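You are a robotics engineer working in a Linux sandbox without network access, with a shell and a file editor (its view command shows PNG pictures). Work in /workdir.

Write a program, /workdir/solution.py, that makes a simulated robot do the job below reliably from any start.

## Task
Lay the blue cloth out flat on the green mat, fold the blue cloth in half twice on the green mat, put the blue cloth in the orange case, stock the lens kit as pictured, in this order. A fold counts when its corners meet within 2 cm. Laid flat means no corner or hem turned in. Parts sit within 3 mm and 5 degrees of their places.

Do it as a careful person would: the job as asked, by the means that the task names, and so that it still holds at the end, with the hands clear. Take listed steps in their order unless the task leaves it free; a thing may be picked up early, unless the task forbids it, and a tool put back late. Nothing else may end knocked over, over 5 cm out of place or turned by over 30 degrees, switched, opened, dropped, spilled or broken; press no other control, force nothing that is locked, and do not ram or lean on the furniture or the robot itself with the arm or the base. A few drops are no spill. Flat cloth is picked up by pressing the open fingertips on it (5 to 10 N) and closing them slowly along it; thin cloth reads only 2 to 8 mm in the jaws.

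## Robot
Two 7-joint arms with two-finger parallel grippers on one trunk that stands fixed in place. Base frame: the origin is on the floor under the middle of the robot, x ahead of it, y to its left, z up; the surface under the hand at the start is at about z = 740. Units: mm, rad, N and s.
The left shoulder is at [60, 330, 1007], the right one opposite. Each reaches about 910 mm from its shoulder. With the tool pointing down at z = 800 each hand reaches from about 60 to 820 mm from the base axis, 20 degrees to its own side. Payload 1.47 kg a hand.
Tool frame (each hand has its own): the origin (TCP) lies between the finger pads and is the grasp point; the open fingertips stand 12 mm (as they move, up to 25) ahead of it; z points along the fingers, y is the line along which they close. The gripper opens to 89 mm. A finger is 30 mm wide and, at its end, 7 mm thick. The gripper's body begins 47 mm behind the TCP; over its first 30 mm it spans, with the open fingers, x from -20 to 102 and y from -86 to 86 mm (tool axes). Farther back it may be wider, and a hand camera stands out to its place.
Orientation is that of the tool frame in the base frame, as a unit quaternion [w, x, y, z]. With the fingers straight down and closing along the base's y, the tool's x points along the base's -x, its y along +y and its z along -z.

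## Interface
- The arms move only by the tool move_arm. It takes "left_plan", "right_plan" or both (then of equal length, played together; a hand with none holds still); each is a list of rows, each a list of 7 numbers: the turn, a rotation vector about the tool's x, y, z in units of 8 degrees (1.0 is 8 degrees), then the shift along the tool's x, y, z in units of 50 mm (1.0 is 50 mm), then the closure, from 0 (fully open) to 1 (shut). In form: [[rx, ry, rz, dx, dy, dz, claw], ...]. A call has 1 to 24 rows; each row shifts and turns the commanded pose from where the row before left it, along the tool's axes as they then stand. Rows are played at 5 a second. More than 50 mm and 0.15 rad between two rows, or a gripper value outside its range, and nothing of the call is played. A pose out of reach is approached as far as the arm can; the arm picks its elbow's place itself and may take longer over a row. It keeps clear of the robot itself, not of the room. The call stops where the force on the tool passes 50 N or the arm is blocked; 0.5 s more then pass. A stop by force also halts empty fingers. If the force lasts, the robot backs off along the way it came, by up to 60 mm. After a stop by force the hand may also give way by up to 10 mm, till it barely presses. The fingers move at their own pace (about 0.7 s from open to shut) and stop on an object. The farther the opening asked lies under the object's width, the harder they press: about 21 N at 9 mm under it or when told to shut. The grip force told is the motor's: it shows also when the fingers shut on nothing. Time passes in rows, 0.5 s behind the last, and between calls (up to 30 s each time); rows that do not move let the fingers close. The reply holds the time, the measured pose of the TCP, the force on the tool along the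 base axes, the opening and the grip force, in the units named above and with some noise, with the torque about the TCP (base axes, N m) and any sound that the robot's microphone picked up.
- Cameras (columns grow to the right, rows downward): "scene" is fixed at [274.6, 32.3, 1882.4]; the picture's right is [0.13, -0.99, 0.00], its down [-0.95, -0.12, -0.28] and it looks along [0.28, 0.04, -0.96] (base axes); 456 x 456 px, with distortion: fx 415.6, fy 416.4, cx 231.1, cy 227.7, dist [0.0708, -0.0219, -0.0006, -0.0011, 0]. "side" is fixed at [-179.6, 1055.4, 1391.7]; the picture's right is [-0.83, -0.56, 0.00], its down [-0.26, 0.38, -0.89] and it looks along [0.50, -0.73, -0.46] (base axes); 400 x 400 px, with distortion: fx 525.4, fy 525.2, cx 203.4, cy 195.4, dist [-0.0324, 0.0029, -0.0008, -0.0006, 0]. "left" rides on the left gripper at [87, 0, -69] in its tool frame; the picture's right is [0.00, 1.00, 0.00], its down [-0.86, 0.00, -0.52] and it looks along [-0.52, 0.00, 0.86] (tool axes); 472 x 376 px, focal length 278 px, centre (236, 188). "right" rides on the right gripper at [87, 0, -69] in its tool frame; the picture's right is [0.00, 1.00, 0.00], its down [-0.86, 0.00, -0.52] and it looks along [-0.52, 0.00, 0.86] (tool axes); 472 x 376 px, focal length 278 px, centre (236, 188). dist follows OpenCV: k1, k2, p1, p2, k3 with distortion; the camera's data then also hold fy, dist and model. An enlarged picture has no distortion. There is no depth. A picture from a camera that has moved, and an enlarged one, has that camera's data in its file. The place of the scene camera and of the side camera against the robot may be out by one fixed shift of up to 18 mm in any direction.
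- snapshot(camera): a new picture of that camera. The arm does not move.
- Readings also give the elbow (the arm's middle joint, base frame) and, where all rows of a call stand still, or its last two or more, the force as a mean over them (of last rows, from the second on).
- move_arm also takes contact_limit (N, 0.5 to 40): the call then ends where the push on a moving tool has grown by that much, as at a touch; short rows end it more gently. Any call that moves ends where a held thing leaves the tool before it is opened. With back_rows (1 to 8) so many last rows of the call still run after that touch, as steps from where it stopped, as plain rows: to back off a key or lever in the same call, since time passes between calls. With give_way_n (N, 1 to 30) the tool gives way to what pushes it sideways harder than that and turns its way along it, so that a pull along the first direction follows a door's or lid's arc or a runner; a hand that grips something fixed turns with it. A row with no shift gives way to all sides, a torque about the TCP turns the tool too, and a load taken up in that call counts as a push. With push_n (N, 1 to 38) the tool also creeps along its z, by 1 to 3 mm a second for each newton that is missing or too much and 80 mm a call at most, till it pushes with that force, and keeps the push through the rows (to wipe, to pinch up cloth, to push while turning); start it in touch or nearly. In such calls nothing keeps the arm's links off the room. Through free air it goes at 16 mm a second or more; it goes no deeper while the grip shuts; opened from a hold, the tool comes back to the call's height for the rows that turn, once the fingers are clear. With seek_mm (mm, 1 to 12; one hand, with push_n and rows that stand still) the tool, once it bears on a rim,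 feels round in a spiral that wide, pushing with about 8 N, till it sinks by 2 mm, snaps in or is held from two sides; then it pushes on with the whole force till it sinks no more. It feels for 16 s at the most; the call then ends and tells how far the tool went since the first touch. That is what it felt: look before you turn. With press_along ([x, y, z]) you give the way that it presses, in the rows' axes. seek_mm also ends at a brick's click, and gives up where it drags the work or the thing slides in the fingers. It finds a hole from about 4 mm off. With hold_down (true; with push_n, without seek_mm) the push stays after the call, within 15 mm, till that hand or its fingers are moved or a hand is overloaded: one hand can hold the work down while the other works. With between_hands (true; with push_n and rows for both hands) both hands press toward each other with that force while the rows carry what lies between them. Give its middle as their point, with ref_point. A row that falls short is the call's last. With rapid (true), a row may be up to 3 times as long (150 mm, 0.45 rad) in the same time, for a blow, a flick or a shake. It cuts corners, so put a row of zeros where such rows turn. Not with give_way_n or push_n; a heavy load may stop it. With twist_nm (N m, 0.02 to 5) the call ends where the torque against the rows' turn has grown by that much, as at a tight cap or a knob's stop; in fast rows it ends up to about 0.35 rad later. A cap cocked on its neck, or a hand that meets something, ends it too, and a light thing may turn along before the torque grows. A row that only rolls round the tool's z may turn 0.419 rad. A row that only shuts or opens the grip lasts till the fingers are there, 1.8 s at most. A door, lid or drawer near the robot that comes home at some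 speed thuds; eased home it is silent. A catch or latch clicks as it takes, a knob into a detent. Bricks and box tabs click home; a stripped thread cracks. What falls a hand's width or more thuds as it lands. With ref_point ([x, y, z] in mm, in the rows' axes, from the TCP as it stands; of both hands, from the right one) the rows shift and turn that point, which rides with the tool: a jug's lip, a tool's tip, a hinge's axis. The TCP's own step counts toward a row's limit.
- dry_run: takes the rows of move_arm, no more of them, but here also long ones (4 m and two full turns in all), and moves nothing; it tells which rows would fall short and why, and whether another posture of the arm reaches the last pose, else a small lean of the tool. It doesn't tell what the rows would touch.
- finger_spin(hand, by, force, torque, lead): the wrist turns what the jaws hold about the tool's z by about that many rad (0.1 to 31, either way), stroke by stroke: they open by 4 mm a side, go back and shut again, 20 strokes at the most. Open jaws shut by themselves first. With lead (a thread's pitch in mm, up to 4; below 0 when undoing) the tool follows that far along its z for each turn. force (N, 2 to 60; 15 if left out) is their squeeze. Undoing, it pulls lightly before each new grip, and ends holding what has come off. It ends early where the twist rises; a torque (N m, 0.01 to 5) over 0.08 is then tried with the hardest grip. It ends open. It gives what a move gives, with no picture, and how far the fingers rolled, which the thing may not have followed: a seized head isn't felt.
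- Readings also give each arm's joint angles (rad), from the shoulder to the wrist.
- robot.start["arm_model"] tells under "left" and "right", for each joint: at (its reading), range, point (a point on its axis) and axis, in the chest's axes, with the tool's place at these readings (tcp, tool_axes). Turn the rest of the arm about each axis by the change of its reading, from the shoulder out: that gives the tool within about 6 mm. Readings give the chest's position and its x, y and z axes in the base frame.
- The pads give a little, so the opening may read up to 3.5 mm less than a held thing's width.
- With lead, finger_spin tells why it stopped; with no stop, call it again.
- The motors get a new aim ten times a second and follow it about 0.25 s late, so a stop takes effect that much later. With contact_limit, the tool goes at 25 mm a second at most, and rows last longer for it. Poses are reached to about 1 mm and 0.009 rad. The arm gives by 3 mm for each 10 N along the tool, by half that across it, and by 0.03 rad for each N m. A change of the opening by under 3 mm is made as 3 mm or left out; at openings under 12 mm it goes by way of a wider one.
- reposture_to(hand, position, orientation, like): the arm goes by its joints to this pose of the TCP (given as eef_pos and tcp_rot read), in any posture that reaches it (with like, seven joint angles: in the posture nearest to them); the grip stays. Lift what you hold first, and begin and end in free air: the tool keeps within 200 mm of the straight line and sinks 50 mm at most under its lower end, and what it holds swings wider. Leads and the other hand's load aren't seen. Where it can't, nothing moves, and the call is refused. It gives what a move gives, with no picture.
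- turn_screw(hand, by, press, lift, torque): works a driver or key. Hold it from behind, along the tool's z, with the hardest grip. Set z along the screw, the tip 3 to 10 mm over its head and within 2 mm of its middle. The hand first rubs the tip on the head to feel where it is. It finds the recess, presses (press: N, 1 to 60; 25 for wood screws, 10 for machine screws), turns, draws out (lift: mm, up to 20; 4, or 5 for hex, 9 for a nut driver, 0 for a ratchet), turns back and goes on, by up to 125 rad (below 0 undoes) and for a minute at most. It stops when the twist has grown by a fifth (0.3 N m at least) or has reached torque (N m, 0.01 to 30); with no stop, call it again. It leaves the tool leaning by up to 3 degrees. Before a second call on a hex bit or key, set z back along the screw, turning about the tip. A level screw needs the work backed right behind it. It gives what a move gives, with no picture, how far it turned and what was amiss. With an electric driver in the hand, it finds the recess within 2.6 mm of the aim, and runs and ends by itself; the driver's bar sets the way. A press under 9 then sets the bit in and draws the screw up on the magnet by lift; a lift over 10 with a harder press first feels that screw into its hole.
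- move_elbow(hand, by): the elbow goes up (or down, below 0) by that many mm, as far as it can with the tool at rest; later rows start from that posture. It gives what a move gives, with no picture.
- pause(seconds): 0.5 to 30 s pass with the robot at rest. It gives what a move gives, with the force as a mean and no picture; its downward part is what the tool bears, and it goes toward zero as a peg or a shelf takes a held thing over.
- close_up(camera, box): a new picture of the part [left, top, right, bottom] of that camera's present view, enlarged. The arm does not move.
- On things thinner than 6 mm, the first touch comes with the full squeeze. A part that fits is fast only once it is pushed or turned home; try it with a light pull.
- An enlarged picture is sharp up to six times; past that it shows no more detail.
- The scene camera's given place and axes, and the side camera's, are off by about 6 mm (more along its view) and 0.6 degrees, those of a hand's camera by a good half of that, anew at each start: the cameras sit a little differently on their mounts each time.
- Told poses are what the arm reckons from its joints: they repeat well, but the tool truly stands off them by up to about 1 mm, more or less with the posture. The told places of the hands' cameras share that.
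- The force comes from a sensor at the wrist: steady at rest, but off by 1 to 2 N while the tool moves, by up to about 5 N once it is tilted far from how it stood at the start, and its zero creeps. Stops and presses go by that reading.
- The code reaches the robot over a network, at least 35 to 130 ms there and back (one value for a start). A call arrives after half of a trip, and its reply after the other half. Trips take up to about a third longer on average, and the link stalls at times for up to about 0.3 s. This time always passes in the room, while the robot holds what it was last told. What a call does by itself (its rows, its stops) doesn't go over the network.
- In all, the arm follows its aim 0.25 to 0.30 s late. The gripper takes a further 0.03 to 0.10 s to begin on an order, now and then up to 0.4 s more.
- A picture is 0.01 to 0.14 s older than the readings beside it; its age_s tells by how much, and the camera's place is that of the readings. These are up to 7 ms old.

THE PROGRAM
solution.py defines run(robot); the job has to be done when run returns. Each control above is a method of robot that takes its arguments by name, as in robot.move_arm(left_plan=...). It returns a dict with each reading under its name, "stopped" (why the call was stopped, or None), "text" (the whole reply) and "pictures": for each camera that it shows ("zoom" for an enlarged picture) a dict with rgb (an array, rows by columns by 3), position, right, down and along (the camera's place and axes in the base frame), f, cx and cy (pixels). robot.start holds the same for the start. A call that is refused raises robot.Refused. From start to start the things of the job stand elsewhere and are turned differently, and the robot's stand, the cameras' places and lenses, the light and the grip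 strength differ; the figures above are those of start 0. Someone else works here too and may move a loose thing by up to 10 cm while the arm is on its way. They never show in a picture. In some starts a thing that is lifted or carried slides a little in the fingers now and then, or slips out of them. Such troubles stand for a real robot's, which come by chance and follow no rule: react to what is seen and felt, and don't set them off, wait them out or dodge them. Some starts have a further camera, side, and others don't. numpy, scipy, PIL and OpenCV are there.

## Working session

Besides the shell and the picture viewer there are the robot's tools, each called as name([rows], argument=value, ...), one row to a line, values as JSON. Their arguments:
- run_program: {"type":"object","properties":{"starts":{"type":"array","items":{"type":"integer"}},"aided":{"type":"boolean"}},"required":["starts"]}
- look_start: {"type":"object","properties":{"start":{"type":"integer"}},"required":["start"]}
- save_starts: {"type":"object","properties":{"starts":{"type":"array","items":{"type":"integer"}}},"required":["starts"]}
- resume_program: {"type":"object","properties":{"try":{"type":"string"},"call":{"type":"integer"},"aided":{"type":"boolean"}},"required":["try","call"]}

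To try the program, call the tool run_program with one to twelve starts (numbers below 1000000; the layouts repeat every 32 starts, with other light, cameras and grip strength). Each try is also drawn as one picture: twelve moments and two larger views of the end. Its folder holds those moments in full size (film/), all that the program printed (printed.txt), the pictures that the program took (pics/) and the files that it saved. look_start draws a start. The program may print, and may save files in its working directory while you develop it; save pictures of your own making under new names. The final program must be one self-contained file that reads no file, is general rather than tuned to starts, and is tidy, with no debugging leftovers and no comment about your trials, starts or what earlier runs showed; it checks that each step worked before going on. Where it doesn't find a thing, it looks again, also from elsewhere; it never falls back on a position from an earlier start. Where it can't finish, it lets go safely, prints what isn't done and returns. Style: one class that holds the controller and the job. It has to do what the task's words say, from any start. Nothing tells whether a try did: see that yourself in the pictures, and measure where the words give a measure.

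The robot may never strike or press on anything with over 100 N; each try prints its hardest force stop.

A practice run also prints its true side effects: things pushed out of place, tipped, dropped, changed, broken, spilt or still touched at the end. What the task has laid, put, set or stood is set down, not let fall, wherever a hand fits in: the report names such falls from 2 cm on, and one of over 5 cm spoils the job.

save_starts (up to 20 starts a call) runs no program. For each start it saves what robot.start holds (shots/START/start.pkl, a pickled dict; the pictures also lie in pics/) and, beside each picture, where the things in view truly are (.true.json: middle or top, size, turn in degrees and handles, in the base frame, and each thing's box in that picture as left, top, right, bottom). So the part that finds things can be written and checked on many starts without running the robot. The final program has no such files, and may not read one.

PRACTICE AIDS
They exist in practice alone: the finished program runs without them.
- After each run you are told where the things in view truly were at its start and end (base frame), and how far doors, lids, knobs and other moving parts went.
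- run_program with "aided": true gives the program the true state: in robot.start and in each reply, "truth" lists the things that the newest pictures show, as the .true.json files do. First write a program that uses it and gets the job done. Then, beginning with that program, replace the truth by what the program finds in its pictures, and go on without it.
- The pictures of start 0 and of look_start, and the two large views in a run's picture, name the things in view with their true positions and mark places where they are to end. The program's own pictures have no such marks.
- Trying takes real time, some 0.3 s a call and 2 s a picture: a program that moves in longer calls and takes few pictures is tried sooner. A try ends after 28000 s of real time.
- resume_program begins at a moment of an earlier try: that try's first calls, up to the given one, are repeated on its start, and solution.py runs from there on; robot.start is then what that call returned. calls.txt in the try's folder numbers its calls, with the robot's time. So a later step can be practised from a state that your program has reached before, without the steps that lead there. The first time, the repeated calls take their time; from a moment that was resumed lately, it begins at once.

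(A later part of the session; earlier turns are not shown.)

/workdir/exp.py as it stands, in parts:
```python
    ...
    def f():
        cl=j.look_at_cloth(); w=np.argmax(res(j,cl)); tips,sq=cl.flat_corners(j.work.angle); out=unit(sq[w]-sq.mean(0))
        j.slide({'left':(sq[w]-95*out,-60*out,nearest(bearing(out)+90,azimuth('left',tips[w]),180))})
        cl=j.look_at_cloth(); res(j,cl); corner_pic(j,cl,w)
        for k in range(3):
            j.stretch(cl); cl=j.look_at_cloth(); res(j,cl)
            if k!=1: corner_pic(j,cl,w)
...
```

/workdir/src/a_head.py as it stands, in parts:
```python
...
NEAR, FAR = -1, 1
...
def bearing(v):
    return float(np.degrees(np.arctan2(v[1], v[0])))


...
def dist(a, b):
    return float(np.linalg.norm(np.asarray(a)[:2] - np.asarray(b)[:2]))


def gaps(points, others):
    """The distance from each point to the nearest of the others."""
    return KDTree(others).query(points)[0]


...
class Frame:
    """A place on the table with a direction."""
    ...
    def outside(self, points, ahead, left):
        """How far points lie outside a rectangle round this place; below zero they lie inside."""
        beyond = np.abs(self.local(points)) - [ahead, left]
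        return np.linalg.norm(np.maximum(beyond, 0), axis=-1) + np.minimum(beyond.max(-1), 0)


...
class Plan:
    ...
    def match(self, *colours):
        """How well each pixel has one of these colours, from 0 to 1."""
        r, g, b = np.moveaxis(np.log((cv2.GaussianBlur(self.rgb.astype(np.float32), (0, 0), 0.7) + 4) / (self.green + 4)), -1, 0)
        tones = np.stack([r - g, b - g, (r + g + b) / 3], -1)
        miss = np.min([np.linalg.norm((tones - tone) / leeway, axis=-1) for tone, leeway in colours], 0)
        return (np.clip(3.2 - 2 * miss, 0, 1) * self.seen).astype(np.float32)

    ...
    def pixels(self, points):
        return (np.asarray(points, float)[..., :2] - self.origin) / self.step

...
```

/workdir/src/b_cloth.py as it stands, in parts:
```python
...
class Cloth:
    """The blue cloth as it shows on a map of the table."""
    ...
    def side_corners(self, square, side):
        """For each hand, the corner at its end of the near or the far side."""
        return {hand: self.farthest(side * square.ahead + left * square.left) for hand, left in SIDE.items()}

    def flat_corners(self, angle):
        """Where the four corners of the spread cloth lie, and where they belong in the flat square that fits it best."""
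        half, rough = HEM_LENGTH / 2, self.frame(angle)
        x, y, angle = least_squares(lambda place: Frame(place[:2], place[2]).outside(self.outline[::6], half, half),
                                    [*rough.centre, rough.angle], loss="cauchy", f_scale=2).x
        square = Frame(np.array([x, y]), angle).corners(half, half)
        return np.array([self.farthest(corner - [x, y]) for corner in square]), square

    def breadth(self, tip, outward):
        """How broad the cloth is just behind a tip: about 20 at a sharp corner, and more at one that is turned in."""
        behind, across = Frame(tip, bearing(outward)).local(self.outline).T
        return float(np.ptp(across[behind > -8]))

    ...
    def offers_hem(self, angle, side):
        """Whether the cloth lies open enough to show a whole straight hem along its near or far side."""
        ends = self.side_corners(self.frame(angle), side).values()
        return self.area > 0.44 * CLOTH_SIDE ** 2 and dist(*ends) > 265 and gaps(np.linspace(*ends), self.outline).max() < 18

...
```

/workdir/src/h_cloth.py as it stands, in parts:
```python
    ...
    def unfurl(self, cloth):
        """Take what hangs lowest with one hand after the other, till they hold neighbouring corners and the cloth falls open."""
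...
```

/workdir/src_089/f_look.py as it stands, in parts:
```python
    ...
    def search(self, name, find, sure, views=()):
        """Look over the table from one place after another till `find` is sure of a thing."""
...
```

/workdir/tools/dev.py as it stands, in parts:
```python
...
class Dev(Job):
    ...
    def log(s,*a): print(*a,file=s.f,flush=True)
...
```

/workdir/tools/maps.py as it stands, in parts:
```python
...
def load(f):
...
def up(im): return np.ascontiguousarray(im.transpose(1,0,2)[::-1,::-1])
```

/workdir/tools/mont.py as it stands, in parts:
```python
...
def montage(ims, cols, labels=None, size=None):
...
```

```bash
cd /workdir; cat tools/t_flat.py tools/maps.py; cat exp.py; ls runs | tail -30; cat tools/lg.sh tools/v.sh tools/pm.sh tools/cm.py
```

```text
exec(open('/workdir/tools/maps.py').read())
np.set_printoptions(precision=0,suppress=True,linewidth=200)
ims=[];L=[]
for d in sorted(glob.glob('runs/08[35]_*'))+sorted(glob.glob('runs/077_*')):
    lines=open(d+'/log.txt').read().split('\n')
    for i,l in enumerate(lines):
        m=re.match(r'## LOOK open (\S+) gaps (\[.*?\]) sides (\[.*?\]) gap (\d+) area (\S+) (\[.*\]) top (\S+)',l)
        if m and float(m[1])>=.95:
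            n=int(lines[i-1].split()[0]); f=glob.glob(d+'/v*_%d_look*'%n)
            if not f: continue
            P=load(f[0]); cl=Cloth(P); F=cl.frame(0); H=148
            p=least_squares(lambda p:Frame(p[:2],p[2]).outside(cl.outline[::6],H,H),[*F.centre,F.angle],loss='cauchy',f_scale=2).x; F=Frame(p[:2],p[2])
            ideal=F.corners(H,H); tips=np.array([cl.farthest(c-F.centre) for c in ideal]); r=np.linalg.norm(ideal-tips,axis=1)
            o=F.outside(cl.outline,H,H)
            print(d[5:].replace('start',''),n,m[1],m[2],'top',m[7],m[6],'| res',r,'in %.0f out %.0f med %.1f'%(-o.min(),o.max(),np.median(o)),'diag',np.round([dist(tips[0],tips[2]),dist(tips[1],tips[3])]))
            im=P.rgb[...,::-1].copy(); cv2.polylines(im,[np.round(P.pixels(ideal)).astype(np.int32)],True,(0,255,255),1); c=np.round(P.pixels(F.centre)).astype(int)
            im=np.pad(im,((99,99),(99,99),(0,0)))[c[1]+99-175:c[1]+99+175,c[0]+99-175:c[0]+99+175]; ims.append(up(im)); L.append(d[6:].replace('start','')+':%d'%n)
cv2.imwrite('view/a.png',montage(ims[:32],8,L,(245,245)))
import sys,glob,re,json,ast,pickle
sys.path.insert(0,'/workdir/tools'); from mont import *
exec(open('/workdir/src/a_head.py').read()); exec(open('/workdir/src/b_cloth.py').read())
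def load(f):
    "a saved map as a Plan centred on (0,0), with the drawn marks painted out"
    im=cv2.imread(f); im=np.ascontiguousarray(im[::-1,::-1].transpose(1,0,2))
    b,g,r=[im[...,i].astype(float) for i in range(3)]
    blue=((b-g)/(b+g+1)>.07).astype(np.uint8); near=cv2.dilate(blue,np.ones((15,15)))>0
    marks=((r-cv2.medianBlur(im[...,2],9))>28)&near
    im=cv2.inpaint(im,cv2.dilate(marks.astype(np.uint8),np.ones((3,3))),3,cv2.INPAINT_TELEA)
    h,w=im.shape[:2]
    return Plan(im[...,::-1].copy(),im.sum(2)>0,np.array([-w/2,-h/2]),1.0,np.full(3,128.))
def up(im): return np.ascontiguousarray(im.transpose(1,0,2)[::-1,::-1])
def corner_pic(j,cl,index):
    tips,sq=cl.flat_corners(j.work.angle); c=tips[index]; hand='left' if (c-sq.mean(0))@j.work.left>0 else 'right'
    j.park(*[h for h in HANDS if h!=hand]); j.opening[hand]=89; eye=c+[-90,0]
    j.travel({hand:j.way_to(hand,camera_pose(eye,200,0,46))},45); v=j.zoom(hand,c,3); j.save('corner',v.rgb[...,::-1])
def res(j,cl):
    tips,sq=cl.flat_corners(j.work.angle); r=np.linalg.norm(tips-sq,axis=1); j.story.append('r%s b%s t%s'%(r.round().astype(int).tolist(),[int(cl.breadth(t,q-sq.mean(0))) for t,q in zip(tips,sq)],tgaps(j))); return r
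def run(robot):
    j=resumed(robot); j.cloth_place=np.array(j.T['blue cloth']['centre'][:2])
    def f():
        cl=j.look_at_cloth(); w=np.argmax(res(j,cl)); tips,sq=cl.flat_corners(j.work.angle); out=unit(sq[w]-sq.mean(0))
        j.slide({'left':(sq[w]-95*out,-60*out,nearest(bearing(out)+90,azimuth('left',tips[w]),180))})
        cl=j.look_at_cloth(); res(j,cl); corner_pic(j,cl,w)
        for k in range(3):
            j.stretch(cl); cl=j.look_at_cloth(); res(j,cl)
            if k!=1: corner_pic(j,cl,w)
    guarded(j,f)
082_start0
082_start1
082_start27
082_start31
083_start0
083_start1
083_start16
083_start2
083_start31
083_start4
083_start5
083_start7
083_start8
084_start4
085_start11
085_start12
085_start13
085_start2
085_start4
085_start5
085_start7
085_start8
085_start9
086_start3
087_start3
088_start3
089_start3
090_start8
091_start4
092_start4
#!/bin/bash
cd /workdir; cat $(ls -d runs/* | tail -1)/log.txt | grep -v -E "snapshot|close_up|touch_down|^work" | cut -c1-${1:-130}
#!/bin/bash
# v.sh cols width nper [regex] [run]: montage of dev pictures of the last run
cd /workdir; N=${5:-$(ls runs | tail -1 | cut -d_ -f1)}
python3 - "$N" "$@" <<'P'
import sys,glob,re; sys.path.insert(0,'tools')
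from mont import *
N,cols,w,per=sys.argv[1],*map(int,sys.argv[2:5]); pat=sys.argv[5] if len(sys.argv)>5 else ''
ims=[];L=[]
for d in sorted(glob.glob(f'runs/{N}_*'),key=lambda d:int(re.findall(r'start(\d+)',d)[0])):
    fs=[f for f in sorted(glob.glob(d+'/v[0-9]*.jpg')) if re.search(pat,f)]
    if not fs and pat: continue
    if per>0: fs=fs[:per]
    if per<0: fs=fs[per:]
    for f in fs: ims.append(cv2.imread(f)); L.append(d.split('_')[-1][5:]+':'+f.split('/')[-1][4:-4])
    for k in range(abs(per)-len(fs)): ims.append(np.zeros((9,9,3),np.uint8)); L.append('')
cv2.imwrite('view/a.png',montage(ims,cols,L,(w,w)))
P
#!/bin/bash
# pm.sh cols width regex [last n]: montage of the last pictures of the last run folder
cd /workdir; python3 - "$@" <<'P'
import sys,glob,re; sys.path.insert(0,'tools')
from mont import *
d=sorted(glob.glob('runs/*'))[-1]
cols,w,pat=int(sys.argv[1]),int(sys.argv[2]),sys.argv[3]; n=int(sys.argv[4]) if len(sys.argv)>4 else 99
fs=[f for f in sorted(glob.glob(d+'/pics/*.png')) if re.search(pat,f.split('/')[-1]) and not f.split('/')[-1].startswith('000')][-n:]
cv2.imwrite('view/a.png',montage([cv2.imread(f) for f in fs],cols,[f.split('/')[-1] for f in fs],(w,int(w*.8))))
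P
import sys,glob,re; sys.path.insert(0,'tools')
from mont import *
ims=[];L=[]
for d in sorted(glob.glob('runs/*'))[-1:]:
    fs=sorted(glob.glob(d+'/v*corner.jpg'))[:4]; fs+=['']*(4-len(fs)); fs+=sorted(glob.glob(d+'/v*look*.jpg'))[1:5]
    for f in fs: ims.append(cv2.imread(f) if f else np.zeros((9,9,3),np.uint8)); L.append(f[5:])
cv2.imwrite('view/a.png',montage(ims,4,L,(400,320)))
```

```bash
cd /workdir; cat > /tmp/tf.py <<'E'
exec(open('/workdir/tools/maps.py').read())
np.set_printoptions(precision=0,suppress=True,linewidth=200)
for d in sorted(glob.glob('runs/08[35]_*'))+sorted(glob.glob('runs/077_*'))+sorted(glob.glob('runs/09[012]_*')):
    lines=open(d+'/log.txt').read().split('\n')
    for i,l in enumerate(lines):
        m=re.match(r'## LOOK open (\S+) gaps (\[.*?\]) sides (\[.*?\]) gap (\d+) area (\S+) (\[.*\]) top (\S+)',l)
        if m and float(m[5])>=.72:
            n=int(lines[i-1].split()[0]); f=glob.glob(d+'/v*_%d_look*'%n)
            if not f: continue
            P=load(f[0]); cl=Cloth(P); tips,sq=cl.flat_corners(0); F=Frame(sq.mean(0),bearing(sq[1]-sq[0])); o=F.outside(cl.outline,146.5,146.5)
            print(d[5:].replace('start',''),n,'open',m[1],'A',m[5],m[2],'top',m[7][:4],'| res',np.linalg.norm(tips-sq,axis=1),'in %.0f out %.0f'%(-o.min(),o.max()),'b',[int(cl.breadth(t,q-sq.mean(0))) for t,q in zip(tips,sq)])
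E
python3 /tmp/tf.py
```

```text
083_0 71 open 0.81 A 0.81 [222, 237, 274, 291, 356, 371] top 31.0 | res [52.  2. 13. 42.] in 49 out 5 b [23, 22, 20, 23]
083_0 80 open 0.98 A 0.95 [282, 288, 290, 293, 405, 409] top 10.0 | res [ 2.  1.  5. 10.] in 8 out 4 b [19, 23, 18, 21]
083_1 158 open 0.84 A 0.82 [238, 248, 252, 292, 345, 380] top 29.0 | res [46.  5.  2. 52.] in 46 out 2 b [23, 20, 19, 24]
083_1 167 open 0.98 A 0.95 [277, 292, 293, 295, 406, 412] top 14.0 | res [ 5.  3.  1. 11.] in 14 out 2 b [20, 18, 18, 21]
083_1 182 open 0.86 A 0.83 [251, 269, 279, 283, 379, 386] top 23.0 | res [ 5. 28. 43.  4.] in 45 out 1 b [19, 17, 18, 19]
083_1 191 open 0.97 A 0.96 [286, 288, 289, 291, 405, 410] top 11.0 | res [2. 3. 7. 1.] in 5 out 2 b [19, 17, 23, 20]
083_1 200 open 1.00 A 0.95 [287, 288, 290, 292, 408, 409] top 10.0 | res [3. 3. 3. 3.] in 5 out 2 b [18, 16, 22, 20]
083_16 156 open 0.88 A 0.88 [242, 276, 288, 289, 356, 415] top 24.0 | res [47.  4. 14.  1.] in 47 out 5 b [24, 21, 19, 19]
083_16 168 open 0.97 A 0.95 [280, 290, 291, 292, 396, 419] top 13.0 | res [ 8.  2. 11.  3.] in 9 out 5 b [23, 22, 18, 20]
083_16 183 open 0.87 A 0.85 [207, 242, 281, 292, 347, 379] top 19.0 | res [ 5. 28. 44.  2.] in 43 out 8 b [21, 17, 20, 19]
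083_16 192 open 0.96 A 0.95 [264, 282, 295, 296, 383, 419] top 22.0 | res [ 3.  5. 24.  4.] in 20 out 6 b [21, 20, 27, 19]
083_16 206 open 0.84 A 0.84 [231, 269, 282, 285, 354, 400] top 29.0 | res [44.  2.  8. 20.] in 41 out 3 b [20, 21, 18, 13]
083_16 215 open 0.98 A 0.96 [285, 288, 291, 291, 401, 415] top 7.0 | res [8. 3. 4. 3.] in 7 out 5 b [22, 20, 18, 23]
083_16 230 open 0.82 A 0.82 [207, 232, 287, 290, 343, 382] top 20.0 | res [ 8. 46. 45.  3.] in 45 out 11 b [23, 21, 19, 23]
083_31 131 open 0.84 A 0.78 [242, 253, 276, 280, 356, 386] top 9.0 | res [52.  2. 16. 52.] in 51 out 3 b [28, 16, 19, 20]
083_31 140 open 0.98 A 0.94 [283, 290, 295, 297, 406, 417] top 10.0 | res [ 4.  2. 13.  4.] in 12 out 3 b [18, 17, 17, 22]
083_31 155 open 0.89 A 0.85 [237, 270, 276, 287, 374, 382] top 23.0 | res [37.  3. 15. 32.] in 36 out 3 b [20, 15, 34, 23]
083_31 164 open 0.98 A 0.95 [280, 291, 292, 294, 407, 410] top 9.0 | res [ 3.  5. 11.  3.] in 8 out 2 b [19, 24, 18, 22]
083_31 173 open 0.97 A 0.93 [285, 290, 293, 294, 410, 411] top 15.0 | res [4. 4. 8. 4.] in 18 out 2 b [17, 25, 19, 22]
083_31 188 open 0.88 A 0.84 [247, 253, 255, 285, 355, 380] top 7.0 | res [44.  4.  8. 44.] in 42 out 1 b [38, 25, 18, 21]
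083_31 197 open 1.00 A 0.96 [288, 289, 293, 296, 410, 414] top 7.0 | res [6. 3. 5. 4.] in 4 out 4 b [19, 25, 16, 21]
085_13 97 open 0.76 A 0.73 [165, 261, 266, 268, 288, 402] top 25.0 | res [ 7. 21. 97.  8.] in 74 out 7 b [21, 10, 29, 21]
085_13 114 open 0.83 A 0.82 [240, 248, 281, 282, 354, 390] top 29.0 | res [10. 30. 47.  5.] in 46 out 8 b [15, 13, 22, 16]
085_13 123 open 0.97 A 0.94 [286, 289, 290, 293, 400, 419] top 10.0 | res [ 9.  3. 11.  0.] in 9 out 4 b [20, 17, 20, 18]
085_13 138 open 0.86 A 0.84 [239, 250, 285, 290, 365, 389] top 29.0 | res [43.  5.  4. 37.] in 42 out 6 b [20, 31, 17, 21]
085_13 147 open 0.98 A 0.95 [282, 290, 293, 294, 404, 415] top 10.0 | res [ 6.  3. 10.  0.] in 7 out 3 b [21, 22, 23, 21]
085_2 112 open 0.79 A 0.76 [178, 258, 261, 279, 287, 401] top 26.0 | res [10. 18. 89.  3.] in 71 out 11 b [23, 21, 31, 23]
085_2 129 open 0.86 A 0.82 [219, 237, 279, 280, 347, 371] top 14.0 | res [27. 31. 47.  3.] in 40 out 3 b [31, 16, 21, 21]
085_2 138 open 0.98 A 0.94 [283, 289, 294, 295, 403, 417] top 11.0 | res [ 5.  4. 14.  2.] in 11 out 5 b [18, 15, 22, 19]
085_2 153 open 0.84 A 0.82 [248, 258, 282, 295, 373, 394] top 29.0 | res [ 5. 34. 51.  2.] in 42 out 6 b [16, 11, 30, 19]
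085_2 162 open 0.98 A 0.95 [288, 290, 291, 299, 407, 418] top 8.0 | res [2. 1. 9. 4.] in 9 out 4 b [18, 15, 17, 21]
085_2 171 open 0.99 A 0.95 [290, 292, 293, 298, 410, 418] top 10.0 | res [5. 1. 6. 2.] in 6 out 3 b [18, 19, 18, 18]
085_4 128 open 0.73 A 0.72 [188, 228, 245, 247, 287, 396] top 28.0 | res [33.  5. 93.  3.] in 73 out 2 b [28, 19, 28, 19]
085_4 145 open 0.76 A 0.75 [228, 251, 253, 266, 327, 377] top 41.0 | res [68.  6. 37. 49.] in 70 out 8 b [20, 18, 40, 31]
085_4 154 open 0.95 A 0.95 [261, 261, 288, 294, 362, 415] top 18.0 | res [ 7.  4. 29.  1.] in 21 out 6 b [25, 19, 64, 19]
085_4 169 open 0.85 A 0.84 [210, 252, 278, 292, 343, 387] top 33.0 | res [ 5. 23. 57.  4.] in 54 out 4 b [24, 17, 19, 18]
085_4 178 open 0.98 A 0.96 [274, 282, 293, 294, 392, 415] top 19.0 | res [ 5.  3. 20.  0.] in 14 out 5 b [23, 18, 27, 19]
085_4 187 open 0.98 A 0.96 [264, 276, 293, 293, 378, 416] top 13.0 | res [ 4.  1. 20.  2.] in 13 out 4 b [23, 22, 36, 21]
085_4 201 open 0.79 A 0.78 [228, 232, 279, 286, 355, 373] top 15.0 | res [62.  2. 15. 56.] in 57 out 3 b [30, 19, 39, 17]
085_4 210 open 0.80 A 0.78 [208, 236, 275, 288, 340, 375] top 16.0 | res [ 4. 57. 77.  4.] in 57 out 5 b [23, 19, 47, 23]
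085_8 128 open 0.81 A 0.79 [206, 229, 271, 285, 344, 361] top 30.0 | res [12. 65. 33. 13.] in 55 out 6 b [19, 41, 19, 24]
085_8 142 open 0.86 A 0.85 [225, 238, 279, 283, 360, 367] top 16.0 | res [34.  4. 10. 36.] in 34 out 6 b [20, 21, 23, 22]
085_8 151 open 0.98 A 0.95 [278, 284, 287, 292, 399, 407] top 15.0 | res [ 4.  1.  7. 17.] in 12 out 2 b [21, 21, 23, 22]
085_8 166 open 0.87 A 0.85 [212, 246, 285, 293, 362, 375] top 17.0 | res [ 4. 25. 42. 15.] in 40 out 5 b [21, 19, 17, 28]
085_8 175 open 0.98 A 0.96 [280, 286, 287, 295, 404, 408] top 12.0 | res [ 2.  2. 10. 14.] in 10 out 5 b [21, 16, 24, 31]
085_8 190 open 0.83 A 0.82 [216, 228, 271, 290, 356, 360] top 21.0 | res [40.  1.  9. 43.] in 45 out 3 b [18, 18, 24, 24]
085_8 199 open 0.98 A 0.95 [276, 279, 294, 296, 398, 410] top 17.0 | res [ 2.  3.  6. 21.] in 16 out 4 b [22, 16, 21, 23]
077_1 232 open 0.85 A 0.83 [198, 218, 257, 260, 264, 376] top 26.0 | res [ 14. 100.   7.  24.] in 66 out 1 b [29, 45, 22, 51]
077_1 246 open 0.78 A 0.76 [214, 230, 245, 263, 309, 362] top 42.0 | res [51. 46.  4. 58.] in 64 out 3 b [25, 46, 26, 11]
077_1 255 open 0.96 A 0.92 [260, 263, 282, 285, 363, 405] top 16.0 | res [ 4. 34.  1. 12.] in 24 out 1 b [18, 44, 14, 27]
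077_1 270 open 0.84 A 0.82 [243, 253, 274, 289, 365, 384] top 28.0 | res [ 5. 36. 47. 10.] in 45 out 2 b [19, 25, 28, 26]
077_1 279 open 0.95 A 0.93 [263, 276, 281, 283, 372, 407] top 14.0 | res [ 1. 20.  5. 24.] in 15 out 2 b [15, 35, 24, 41]
077_1 288 open 0.97 A 0.94 [275, 276, 285, 290, 384, 411] top 12.0 | res [ 2. 24.  3. 11.] in 14 out 2 b [16, 38, 17, 23]
077_1 302 open 0.80 A 0.78 [228, 243, 263, 278, 342, 373] top 37.0 | res [46. 21.  3. 55.] in 60 out 4 b [26, 35, 20, 19]
077_1 311 open 0.97 A 0.94 [277, 281, 285, 286, 386, 412] top 12.0 | res [ 3. 22.  1.  9.] in 13 out 2 b [16, 37, 19, 20]
077_1 326 open 0.86 A 0.83 [226, 240, 275, 289, 358, 373] top 22.0 | res [ 2. 46. 47.  9.] in 41 out 2 b [15, 21, 20, 22]
077_1 335 open 0.98 A 0.95 [276, 276, 277, 291, 384, 407] top 12.0 | res [ 1. 17.  5. 15.] in 11 out 2 b [15, 39, 21, 26]
077_10 139 open 0.75 A 0.72 [175, 223, 281, 293, 334, 362] top 27.0 | res [92. 23.  1. 43.] in 72 out 2 b [25, 38, 16, 18]
077_10 154 open 0.87 A 0.83 [235, 236, 277, 295, 364, 377] top 22.0 | res [31.  6. 14. 44.] in 40 out 3 b [18, 18, 15, 17]
077_10 168 open 0.87 A 0.85 [257, 258, 285, 291, 385, 387] top 29.0 | res [25.  7.  7. 36.] in 38 out 8 b [11, 21, 23, 16]
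077_10 177 open 0.98 A 0.97 [288, 289, 293, 295, 409, 414] top 13.0 | res [2. 6. 1. 6.] in 4 out 3 b [17, 19, 17, 18]
077_16 147 open 0.79 A 0.78 [193, 195, 270, 279, 313, 357] top 26.0 | res [ 8. 61. 44. 20.] in 59 out 3 b [18, 20, 21, 23]
077_16 161 open 0.81 A 0.80 [239, 252, 266, 287, 362, 377] top 36.0 | res [44.  9.  4. 64.] in 55 out 6 b [25, 22, 19, 37]
077_16 170 open 1.00 A 0.97 [278, 281, 291, 293, 395, 412] top 12.0 | res [ 2.  4.  2. 18.] in 14 out 4 b [19, 18, 18, 23]
077_16 185 open 0.87 A 0.86 [262, 263, 278, 287, 376, 394] top 28.0 | res [ 5. 31. 31. 18.] in 35 out 6 b [17, 21, 25, 20]
077_16 194 open 0.99 A 0.97 [281, 283, 289, 290, 396, 412] top 11.0 | res [ 3.  5.  2. 19.] in 13 out 5 b [21, 19, 24, 40]
077_16 208 open 0.80 A 0.78 [221, 231, 279, 289, 352, 373] top 12.0 | res [ 1. 62. 58. 19.] in 58 out 4 b [19, 22, 20, 28]
077_16 217 open 0.80 A 0.78 [222, 234, 279, 291, 355, 374] top 12.0 | res [ 4. 60. 56. 19.] in 59 out 5 b [20, 22, 21, 21]
077_16 232 open 0.86 A 0.86 [247, 259, 281, 281, 363, 392] top 29.0 | res [ 1. 43. 26. 17.] in 39 out 6 b [14, 16, 21, 21]
077_16 241 open 0.98 A 0.97 [282, 282, 285, 288, 392, 412] top 11.0 | res [ 4.  7.  3. 17.] in 13 out 5 b [18, 23, 22, 24]
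077_16 256 open 0.84 A 0.82 [235, 242, 280, 290, 360, 383] top 31.0 | res [47.  7.  4. 62.] in 50 out 8 b [15, 21, 23, 14]
077_24 109 open 0.88 A 0.86 [228, 237, 290, 291, 370, 374] top 8.0 | res [32.  2.  4. 36.] in 34 out 3 b [16, 20, 20, 21]
077_24 123 open 0.81 A 0.79 [243, 255, 276, 292, 374, 381] top 29.0 | res [44.  4.  4. 51.] in 60 out 5 b [35, 21, 20, 19]
077_24 132 open 1.00 A 0.96 [287, 291, 294, 294, 409, 415] top 8.0 | res [8. 5. 3. 4.] in 6 out 4 b [19, 20, 18, 19]
077_27 96 open 0.80 A 0.78 [197, 225, 271, 289, 348, 352] top 25.0 | res [46. 19.  4. 48.] in 46 out 2 b [19, 28, 19, 18]
077_27 110 open 0.86 A 0.85 [220, 251, 286, 294, 356, 389] top 29.0 | res [25.  9.  4. 45.] in 44 out 5 b [17, 19, 19, 20]
077_27 119 open 1.00 A 0.97 [288, 292, 293, 293, 408, 417] top 12.0 | res [3. 3. 2. 4.] in 3 out 2 b [19, 15, 20, 19]
077_3 95 open 0.76 A 0.73 [204, 221, 232, 293, 293, 375] top 29.0 | res [ 5. 52. 93.  2.] in 78 out 13 b [15, 24, 16, 17]
077_3 110 open 0.88 A 0.84 [234, 237, 282, 294, 362, 381] top 11.0 | res [ 2. 36. 32.  8.] in 36 out 3 b [17, 16, 19, 18]
077_3 124 open 0.85 A 0.83 [239, 254, 291, 292, 379, 384] top 31.0 | res [51.  5.  4. 32.] in 46 out 5 b [15, 19, 17, 15]
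077_3 133 open 0.99 A 0.96 [289, 291, 292, 294, 410, 414] top 11.0 | res [3. 5. 3. 9.] in 8 out 2 b [19, 16, 19, 20]
077_31 67 open 0.75 A 0.73 [155, 234, 280, 287, 323, 341] top 29.0 | res [46. 64. 26. 42.] in 58 out 5 b [26, 17, 18, 24]
077_31 83 open 0.81 A 0.78 [224, 230, 242, 271, 329, 352] top 31.0 | res [50. 49. 43. 39.] in 37 out 6 b [20, 25, 20, 22]
077_31 97 open 0.86 A 0.85 [245, 264, 276, 283, 362, 390] top 31.0 | res [31. 23.  6. 27.] in 35 out 9 b [14, 40, 17, 24]
077_31 106 open 0.98 A 0.95 [267, 277, 291, 292, 381, 413] top 30.0 | res [ 3. 23.  6.  4.] in 14 out 2 b [17, 44, 18, 20]
077_31 121 open 0.81 A 0.81 [227, 233, 246, 294, 336, 370] top 29.0 | res [ 3. 53. 47.  3.] in 50 out 3 b [12, 28, 16, 18]
077_31 130 open 0.97 A 0.93 [258, 262, 290, 295, 368, 410] top 24.0 | res [ 4. 29.  9.  2.] in 19 out 2 b [18, 48, 21, 15]
077_31 139 open 0.95 A 0.93 [262, 266, 291, 294, 373, 410] top 26.0 | res [ 4. 21.  7.  2.] in 21 out 2 b [15, 44, 15, 20]
077_31 153 open 0.88 A 0.86 [240, 271, 276, 288, 370, 389] top 30.0 | res [31. 19.  4. 31.] in 34 out 9 b [11, 44, 17, 20]
077_31 162 open 0.99 A 0.95 [268, 274, 290, 294, 380, 413] top 27.0 | res [ 6. 16.  4.  4.] in 11 out 3 b [16, 47, 14, 20]
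077_31 177 open 0.79 A 0.77 [220, 240, 252, 253, 331, 352] top 30.0 | res [62. 13.  2. 47.] in 49 out 1 b [32, 27, 14, 15]
077_31 186 open 0.94 A 0.91 [261, 272, 285, 291, 382, 401] top 22.0 | res [ 6. 21. 13.  2.] in 18 out 2 b [21, 42, 17, 15]
077_31 195 open 0.95 A 0.92 [265, 277, 289, 293, 387, 406] top 22.0 | res [ 3. 17.  9.  5.] in 18 out 3 b [12, 40, 14, 18]
077_31 209 open 0.88 A 0.86 [238, 271, 275, 286, 373, 384] top 29.0 | res [32. 19.  5. 30.] in 35 out 10 b [14, 47, 17, 25]
077_31 218 open 1.00 A 0.96 [275, 279, 289, 292, 389, 412] top 22.0 | res [ 5. 16.  4.  4.] in 9 out 2 b [17, 38, 16, 18]
077_31 233 open 0.85 A 0.82 [223, 253, 273, 294, 366, 373] top 30.0 | res [ 5. 46. 46.  5.] in 47 out 4 b [16, 22, 16, 21]
077_31 242 open 0.97 A 0.94 [281, 288, 290, 295, 407, 408] top 16.0 | res [4. 6. 9. 3.] in 15 out 3 b [14, 13, 21, 16]
077_31 251 open 0.95 A 0.92 [282, 291, 291, 294, 409, 409] top 15.0 | res [4. 5. 7. 4.] in 17 out 2 b [14, 16, 18, 19]
077_31 265 open 0.89 A 0.87 [251, 275, 289, 289, 385, 396] top 30.0 | res [31.  6.  5. 29.] in 34 out 10 b [12, 19, 16, 20]
077_31 274 open 0.99 A 0.95 [288, 291, 291, 294, 410, 412] top 14.0 | res [6. 4. 4. 5.] in 14 out 2 b [15, 16, 15, 21]
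077_31 283 open 0.99 A 0.96 [288, 291, 291, 294, 410, 412] top 14.0 | res [4. 3. 3. 5.] in 14 out 2 b [16, 15, 14, 21]
077_5 128 open 0.94 A 0.92 [276, 280, 282, 288, 398, 398] top 16.0 | res [11. 11. 10. 14.] in 10 out 3 b [18, 23, 17, 20]
077_5 142 open 0.84 A 0.84 [240, 247, 277, 287, 372, 372] top 33.0 | res [41.  5.  6. 38.] in 42 out 5 b [17, 18, 16, 20]
077_5 151 open 0.99 A 0.96 [286, 288, 292, 293, 408, 410] top 11.0 | res [6. 3. 3. 7.] in 5 out 3 b [21, 21, 13, 19]
090_8 6 open 0.98 A 0.95 [278, 284, 287, 292, 399, 407] top 15.0 | res [ 4.  2.  7. 18.] in 13 out 1 b [18, 22, 23, 23]
090_8 18 open 0.99 A 0.97 [287, 291, 294, 294, 407, 417] top 6.0 | res [3. 1. 9. 3.] in 6 out 4 b [18, 22, 24, 23]
090_8 31 open 1.00 A 0.97 [292, 292, 295, 296, 412, 418] top 6.0 | res [2. 3. 1. 5.] in 3 out 4 b [16, 21, 22, 23]
090_8 40 open 1.00 A 0.98 [293, 293, 296, 297, 416, 417] top 6.0 | res [1. 1. 2. 3.] in 2 out 3 b [19, 22, 24, 22]
091_4 6 open 0.95 A 0.94 [261, 261, 288, 294, 362, 415] top 18.0 | res [ 7.  2. 41.  2.] in 22 out 4 b [24, 20, 63, 22]
091_4 18 open 0.94 A 0.92 [259, 262, 290, 291, 381, 397] top 11.0 | res [ 4. 12. 14. 12.] in 11 out 8 b [25, 22, 57, 20]
091_4 30 open 0.93 A 0.91 [257, 263, 288, 288, 378, 396] top 10.0 | res [ 4. 10. 18. 13.] in 13 out 6 b [23, 21, 59, 21]
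091_4 39 open 0.92 A 0.90 [259, 264, 283, 284, 375, 394] top 10.0 | res [ 2. 14. 22. 13.] in 15 out 4 b [23, 22, 60, 20]
092_4 6 open 0.95 A 0.94 [261, 261, 288, 294, 362, 415] top 18.0 | res [ 7.  2. 42.  2.] in 22 out 4 b [24, 19, 64, 20]
092_4 13 open 0.83 A 0.82 [243, 244, 289, 294, 331, 416] top 29.0 | res [ 7.  2. 81.  1.] in 59 out 3 b [26, 21, 28, 19]
092_4 25 open 1.00 A 0.97 [290, 293, 295, 296, 413, 416] top 10.0 | res [1. 1. 3. 3.] in 2 out 4 b [25, 19, 22, 19]
092_4 37 open 1.00 A 0.97 [292, 294, 295, 297, 416, 416] top 7.0 | res [1. 1. 3. 2.] in 1 out 4 b [23, 22, 20, 21]
092_4 46 open 1.00 A 0.97 [292, 295, 296, 296, 415, 417] top 7.0 | res [1. 1. 2. 2.] in 1 out 4 b [24, 19, 20, 20]
```

```bash
cd /workdir; for d in runs/07[4-7]_* runs/08[6-9]_*; do grep -H -E "^## (corners|fold_once|fold_again|put_in_case|note Frame)" $d/log.txt | sed -e 's#runs/##; s#/log.txt:##; s/Frame.*case/ case/' | grep -E "corners" | cut -c1-140; done; cat tools/exp_drop.py
```

```text
074_start14## corners [[-83, -5, 2], [-89, -1, 9], [-80, 4, 1], [-84, -3, 1]]  case [-499.9 -236.8]
075_start14## corners [[-72, 71, 1], [-77, 68, 9], [-76, 67, 2], [-73, 71, 2]]  case [-568.8 -274.2]
075_start14## corners [[-70, 75, 1], [-78, 54, 5], [-76, 57, 2], [-72, 71, 2]]  case [-357.3  -63.4]
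076_start14## corners [[-72, 71, 1], [-77, 68, 9], [-76, 67, 2], [-73, 71, 2]]  case [-568.8 -274.3]
076_start14## corners [[-68, 71, 5], [-72, 64, 9], [-69, 66, 7], [-68, 72, 6]]  case [-5.3 -0.6]
077_start10## corners [[-68, 151, 1], [-66, -139, -5], [-67, -147, -1], [-69, 147, 6]]  case [-220.  -255.1]
077_start10## corners [[-68, 72, 1], [-62, 70, 8], [-67, 76, 2], [-67, 71, 2]]  case [-295.7 -266.8]
077_start10## corners [[-75, 69, 5], [-61, 67, 12], [-63, 69, 7], [-75, 67, 7]]  case [ 0.7 -0.4]
077_start24## corners [[-64, 150, 2], [-69, -137, 3], [-70, -148, 0], [-71, 145, 2]]  case [-267.7 -217.8]
077_start24## corners [[-64, 74, 1], [-72, 60, 2], [-68, 70, 7], [-71, 66, 1]]  case [-343.4 -202.3]
077_start24## corners [[-67, 75, 8], [-70, 59, 7], [-67, 61, 8], [-75, 72, 6]]  case [-2.8 -8.1]
077_start27## corners [[-73, 151, 1], [-71, -141, -3], [-71, -146, 3], [-70, 149, 2]]  case [-194.7 -187.9]
077_start27## corners [[-72, 74, 1], [-69, 68, 9], [-77, 66, 2], [-73, 73, 2]]  case [-269.7 -174.4]
077_start27## corners [[-82, 68, 13], [-60, 58, 11], [-65, 58, 7], [-80, 67, 13]]  case [  2.9 -10.7]
077_start3## corners [[-68, -149, 7], [-73, -144, 0], [-72, 147, 1], [-72, 142, 2]]  case [-377.5  -99.7]
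077_start3## corners [[-70, 75, 3], [-70, 68, 6], [-72, 70, 1], [-70, 69, 2]]  case [-446.1  -68. ]
077_start3## corners [[-62, 69, 9], [-60, 65, 10], [-80, 65, 18], [-80, 62, 20]]  case [  1.1 -10. ]
077_start5## corners [[-61, 150, 1], [-63, 145, 1], [-67, -145, 6], [-70, -143, 7]]  case [-342.8 -253.5]
077_start5## corners [[-55, 74, 1], [-66, 76, 1], [-76, 66, 1], [-74, 66, 2]]  case [-419.3 -255. ]
077_start5## corners [[-64, 72, 5], [-70, 75, 6], [-74, 69, 6], [-74, 66, 7]]  case [10.7  6.2]
077_start5## corners [[-116, 65, 4], [60, 2, 18], [75, 7, 13], [85, 12, 15]]  case [-460.7 -158.8]
086_start3## corners [[-73, 76, 3], [-73, 69, 6], [-74, 71, 1], [-73, 70, 2]]  case [-444.   -60.3]
087_start3## corners [[-72, 76, 3], [-72, 69, 6], [-74, 71, 1], [-73, 71, 2]]  case [-444.1  -60.6]
088_start3## corners [[-73, 75, 3], [-73, 68, 6], [-74, 71, 1], [-73, 70, 2]]  case [-444.2  -60.3]
089_start3## corners [[-72, 76, 3], [-72, 69, 6], [-74, 71, 1], [-73, 71, 2]]  case [-444.   -60.5]
089_start3## corners [[-72, 76, 8], [-71, 64, 10], [-76, 74, 5], [-74, 73, 6]]  case [ 6.6 -6.2]
import pickle
def run(robot):
    j=dev(robot); out=[]; D={}
    def grab(name,box=None):
        p=dict(j.shoot('right',box)); p['truth']={k:dict(v) for k,v in j.T.items()}; p['cam']=j.cameras['right']; D[name]=p
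    try:
        for h in HANDS: j.take_easy_posture(h)
        j.calibrate('right'); j.act('snapshot',camera='scene'); j.overview('right',-200); j.true_layout(); rng=np.random.default_rng(int(j.case.centre.sum()*7))
        for k,part in enumerate(PARTS):
            try:
                j.pick(part,0); p=j.pose('right'); to=j.case.centre; u=unit(to-j.parts[part]); L=dist(to,j.parts[part])
                f=rng.uniform(.15,.9); n=int(L/30)+1; rows=[]
                for i in range(n+3):
                    if i>=f*n-1: j.opening['right']=2*part.radius+8
                    rows.append(j.row('right',shift=j.axes('right').T@[*(u*L/n*(i<n)),0]))
                j.play({'right':rows}); j.act('pause',seconds=2); j.overview('right',-230); grab(part.name+'_far'); t=j.T[part.name]
                j.log('## drop',part.name,'aim',j.parts[part]+u*L*f,t['centre'],'in case',j.case.local(t['centre']),'tilt',t['tilt'],t['foot_top_z'],t['size'],t['yaw'])
                out.append((t['tilt'],int(t['foot_top_z'][0]-740),int(dist(j.parts[part]+u*L*f,t['centre']))))
                if t['centre'][2]<700: continue
                q=np.array(t['centre'][:2])
                for y in (-50,50):
                    j.move(right=j.way_to('right',j.reaching('right',q,130,azimuth('right',q)+y),150)); grab(part.name+'_%d'%y)
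            except Trouble as e: out.append(repr(e)[:40]); j.release(part)
    except Exception as e:
        import traceback; j.log(traceback.format_exc()); out.append(repr(e))
    pickle.dump({'pics':D},open('data.pkl','wb'))
    print(str(out).replace("'","").replace(' ',''),'%.0f'%(_time.time()-j.t0))
```

```bash
cd /workdir; cat > tools/t_hem.py <<'E'
exec(open('/workdir/tools/maps.py').read())
ims=[];L=[]
for d in sorted(glob.glob('runs/08[1235]_*')):
    log=open(d+'/log.txt').read(); m=re.search(r'work Frame\(.*angle=(-?\d+)',log); ang=float(m[1]) if m else 0
    for f in sorted(glob.glob(d+'/v*unfurl.jpg')):
        P=load(f)
        if P.rgb.shape[0]<590: continue
        cl=Cloth(P); a=cl.area/9e4
        if not .42<a<.76: continue
        im=P.rgb[...,::-1].copy(); best=None
        for turn in (0,-18,18,-35,35):
            e=list(cl.side_corners(Frame(cl.centre,ang+turn),NEAR).values()); g=gaps(np.linspace(*e),cl.outline).max()
            if g<22 and (best is None or dist(*e)>best[0]): best=dist(*e),e,g
        if best: cv2.line(im,*[tuple(np.round(P.pixels(p)).astype(int).tolist()) for p in best[1]],(0,255,255),2)
        ims.append(up(im)[50:550,50:550]); L.append('%s %.2f %s %s'%(d[6:].replace('start',''),a,'Y' if cl.offers_hem(ang,NEAR) else 'n','%d/%d'%(best[0],best[2]) if best else ''))
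print(len(ims)); cv2.imwrite('view/a.png',montage(ims[:40],8,L,(245,245)))
E
python3 tools/t_hem.py
```

```text
30
```

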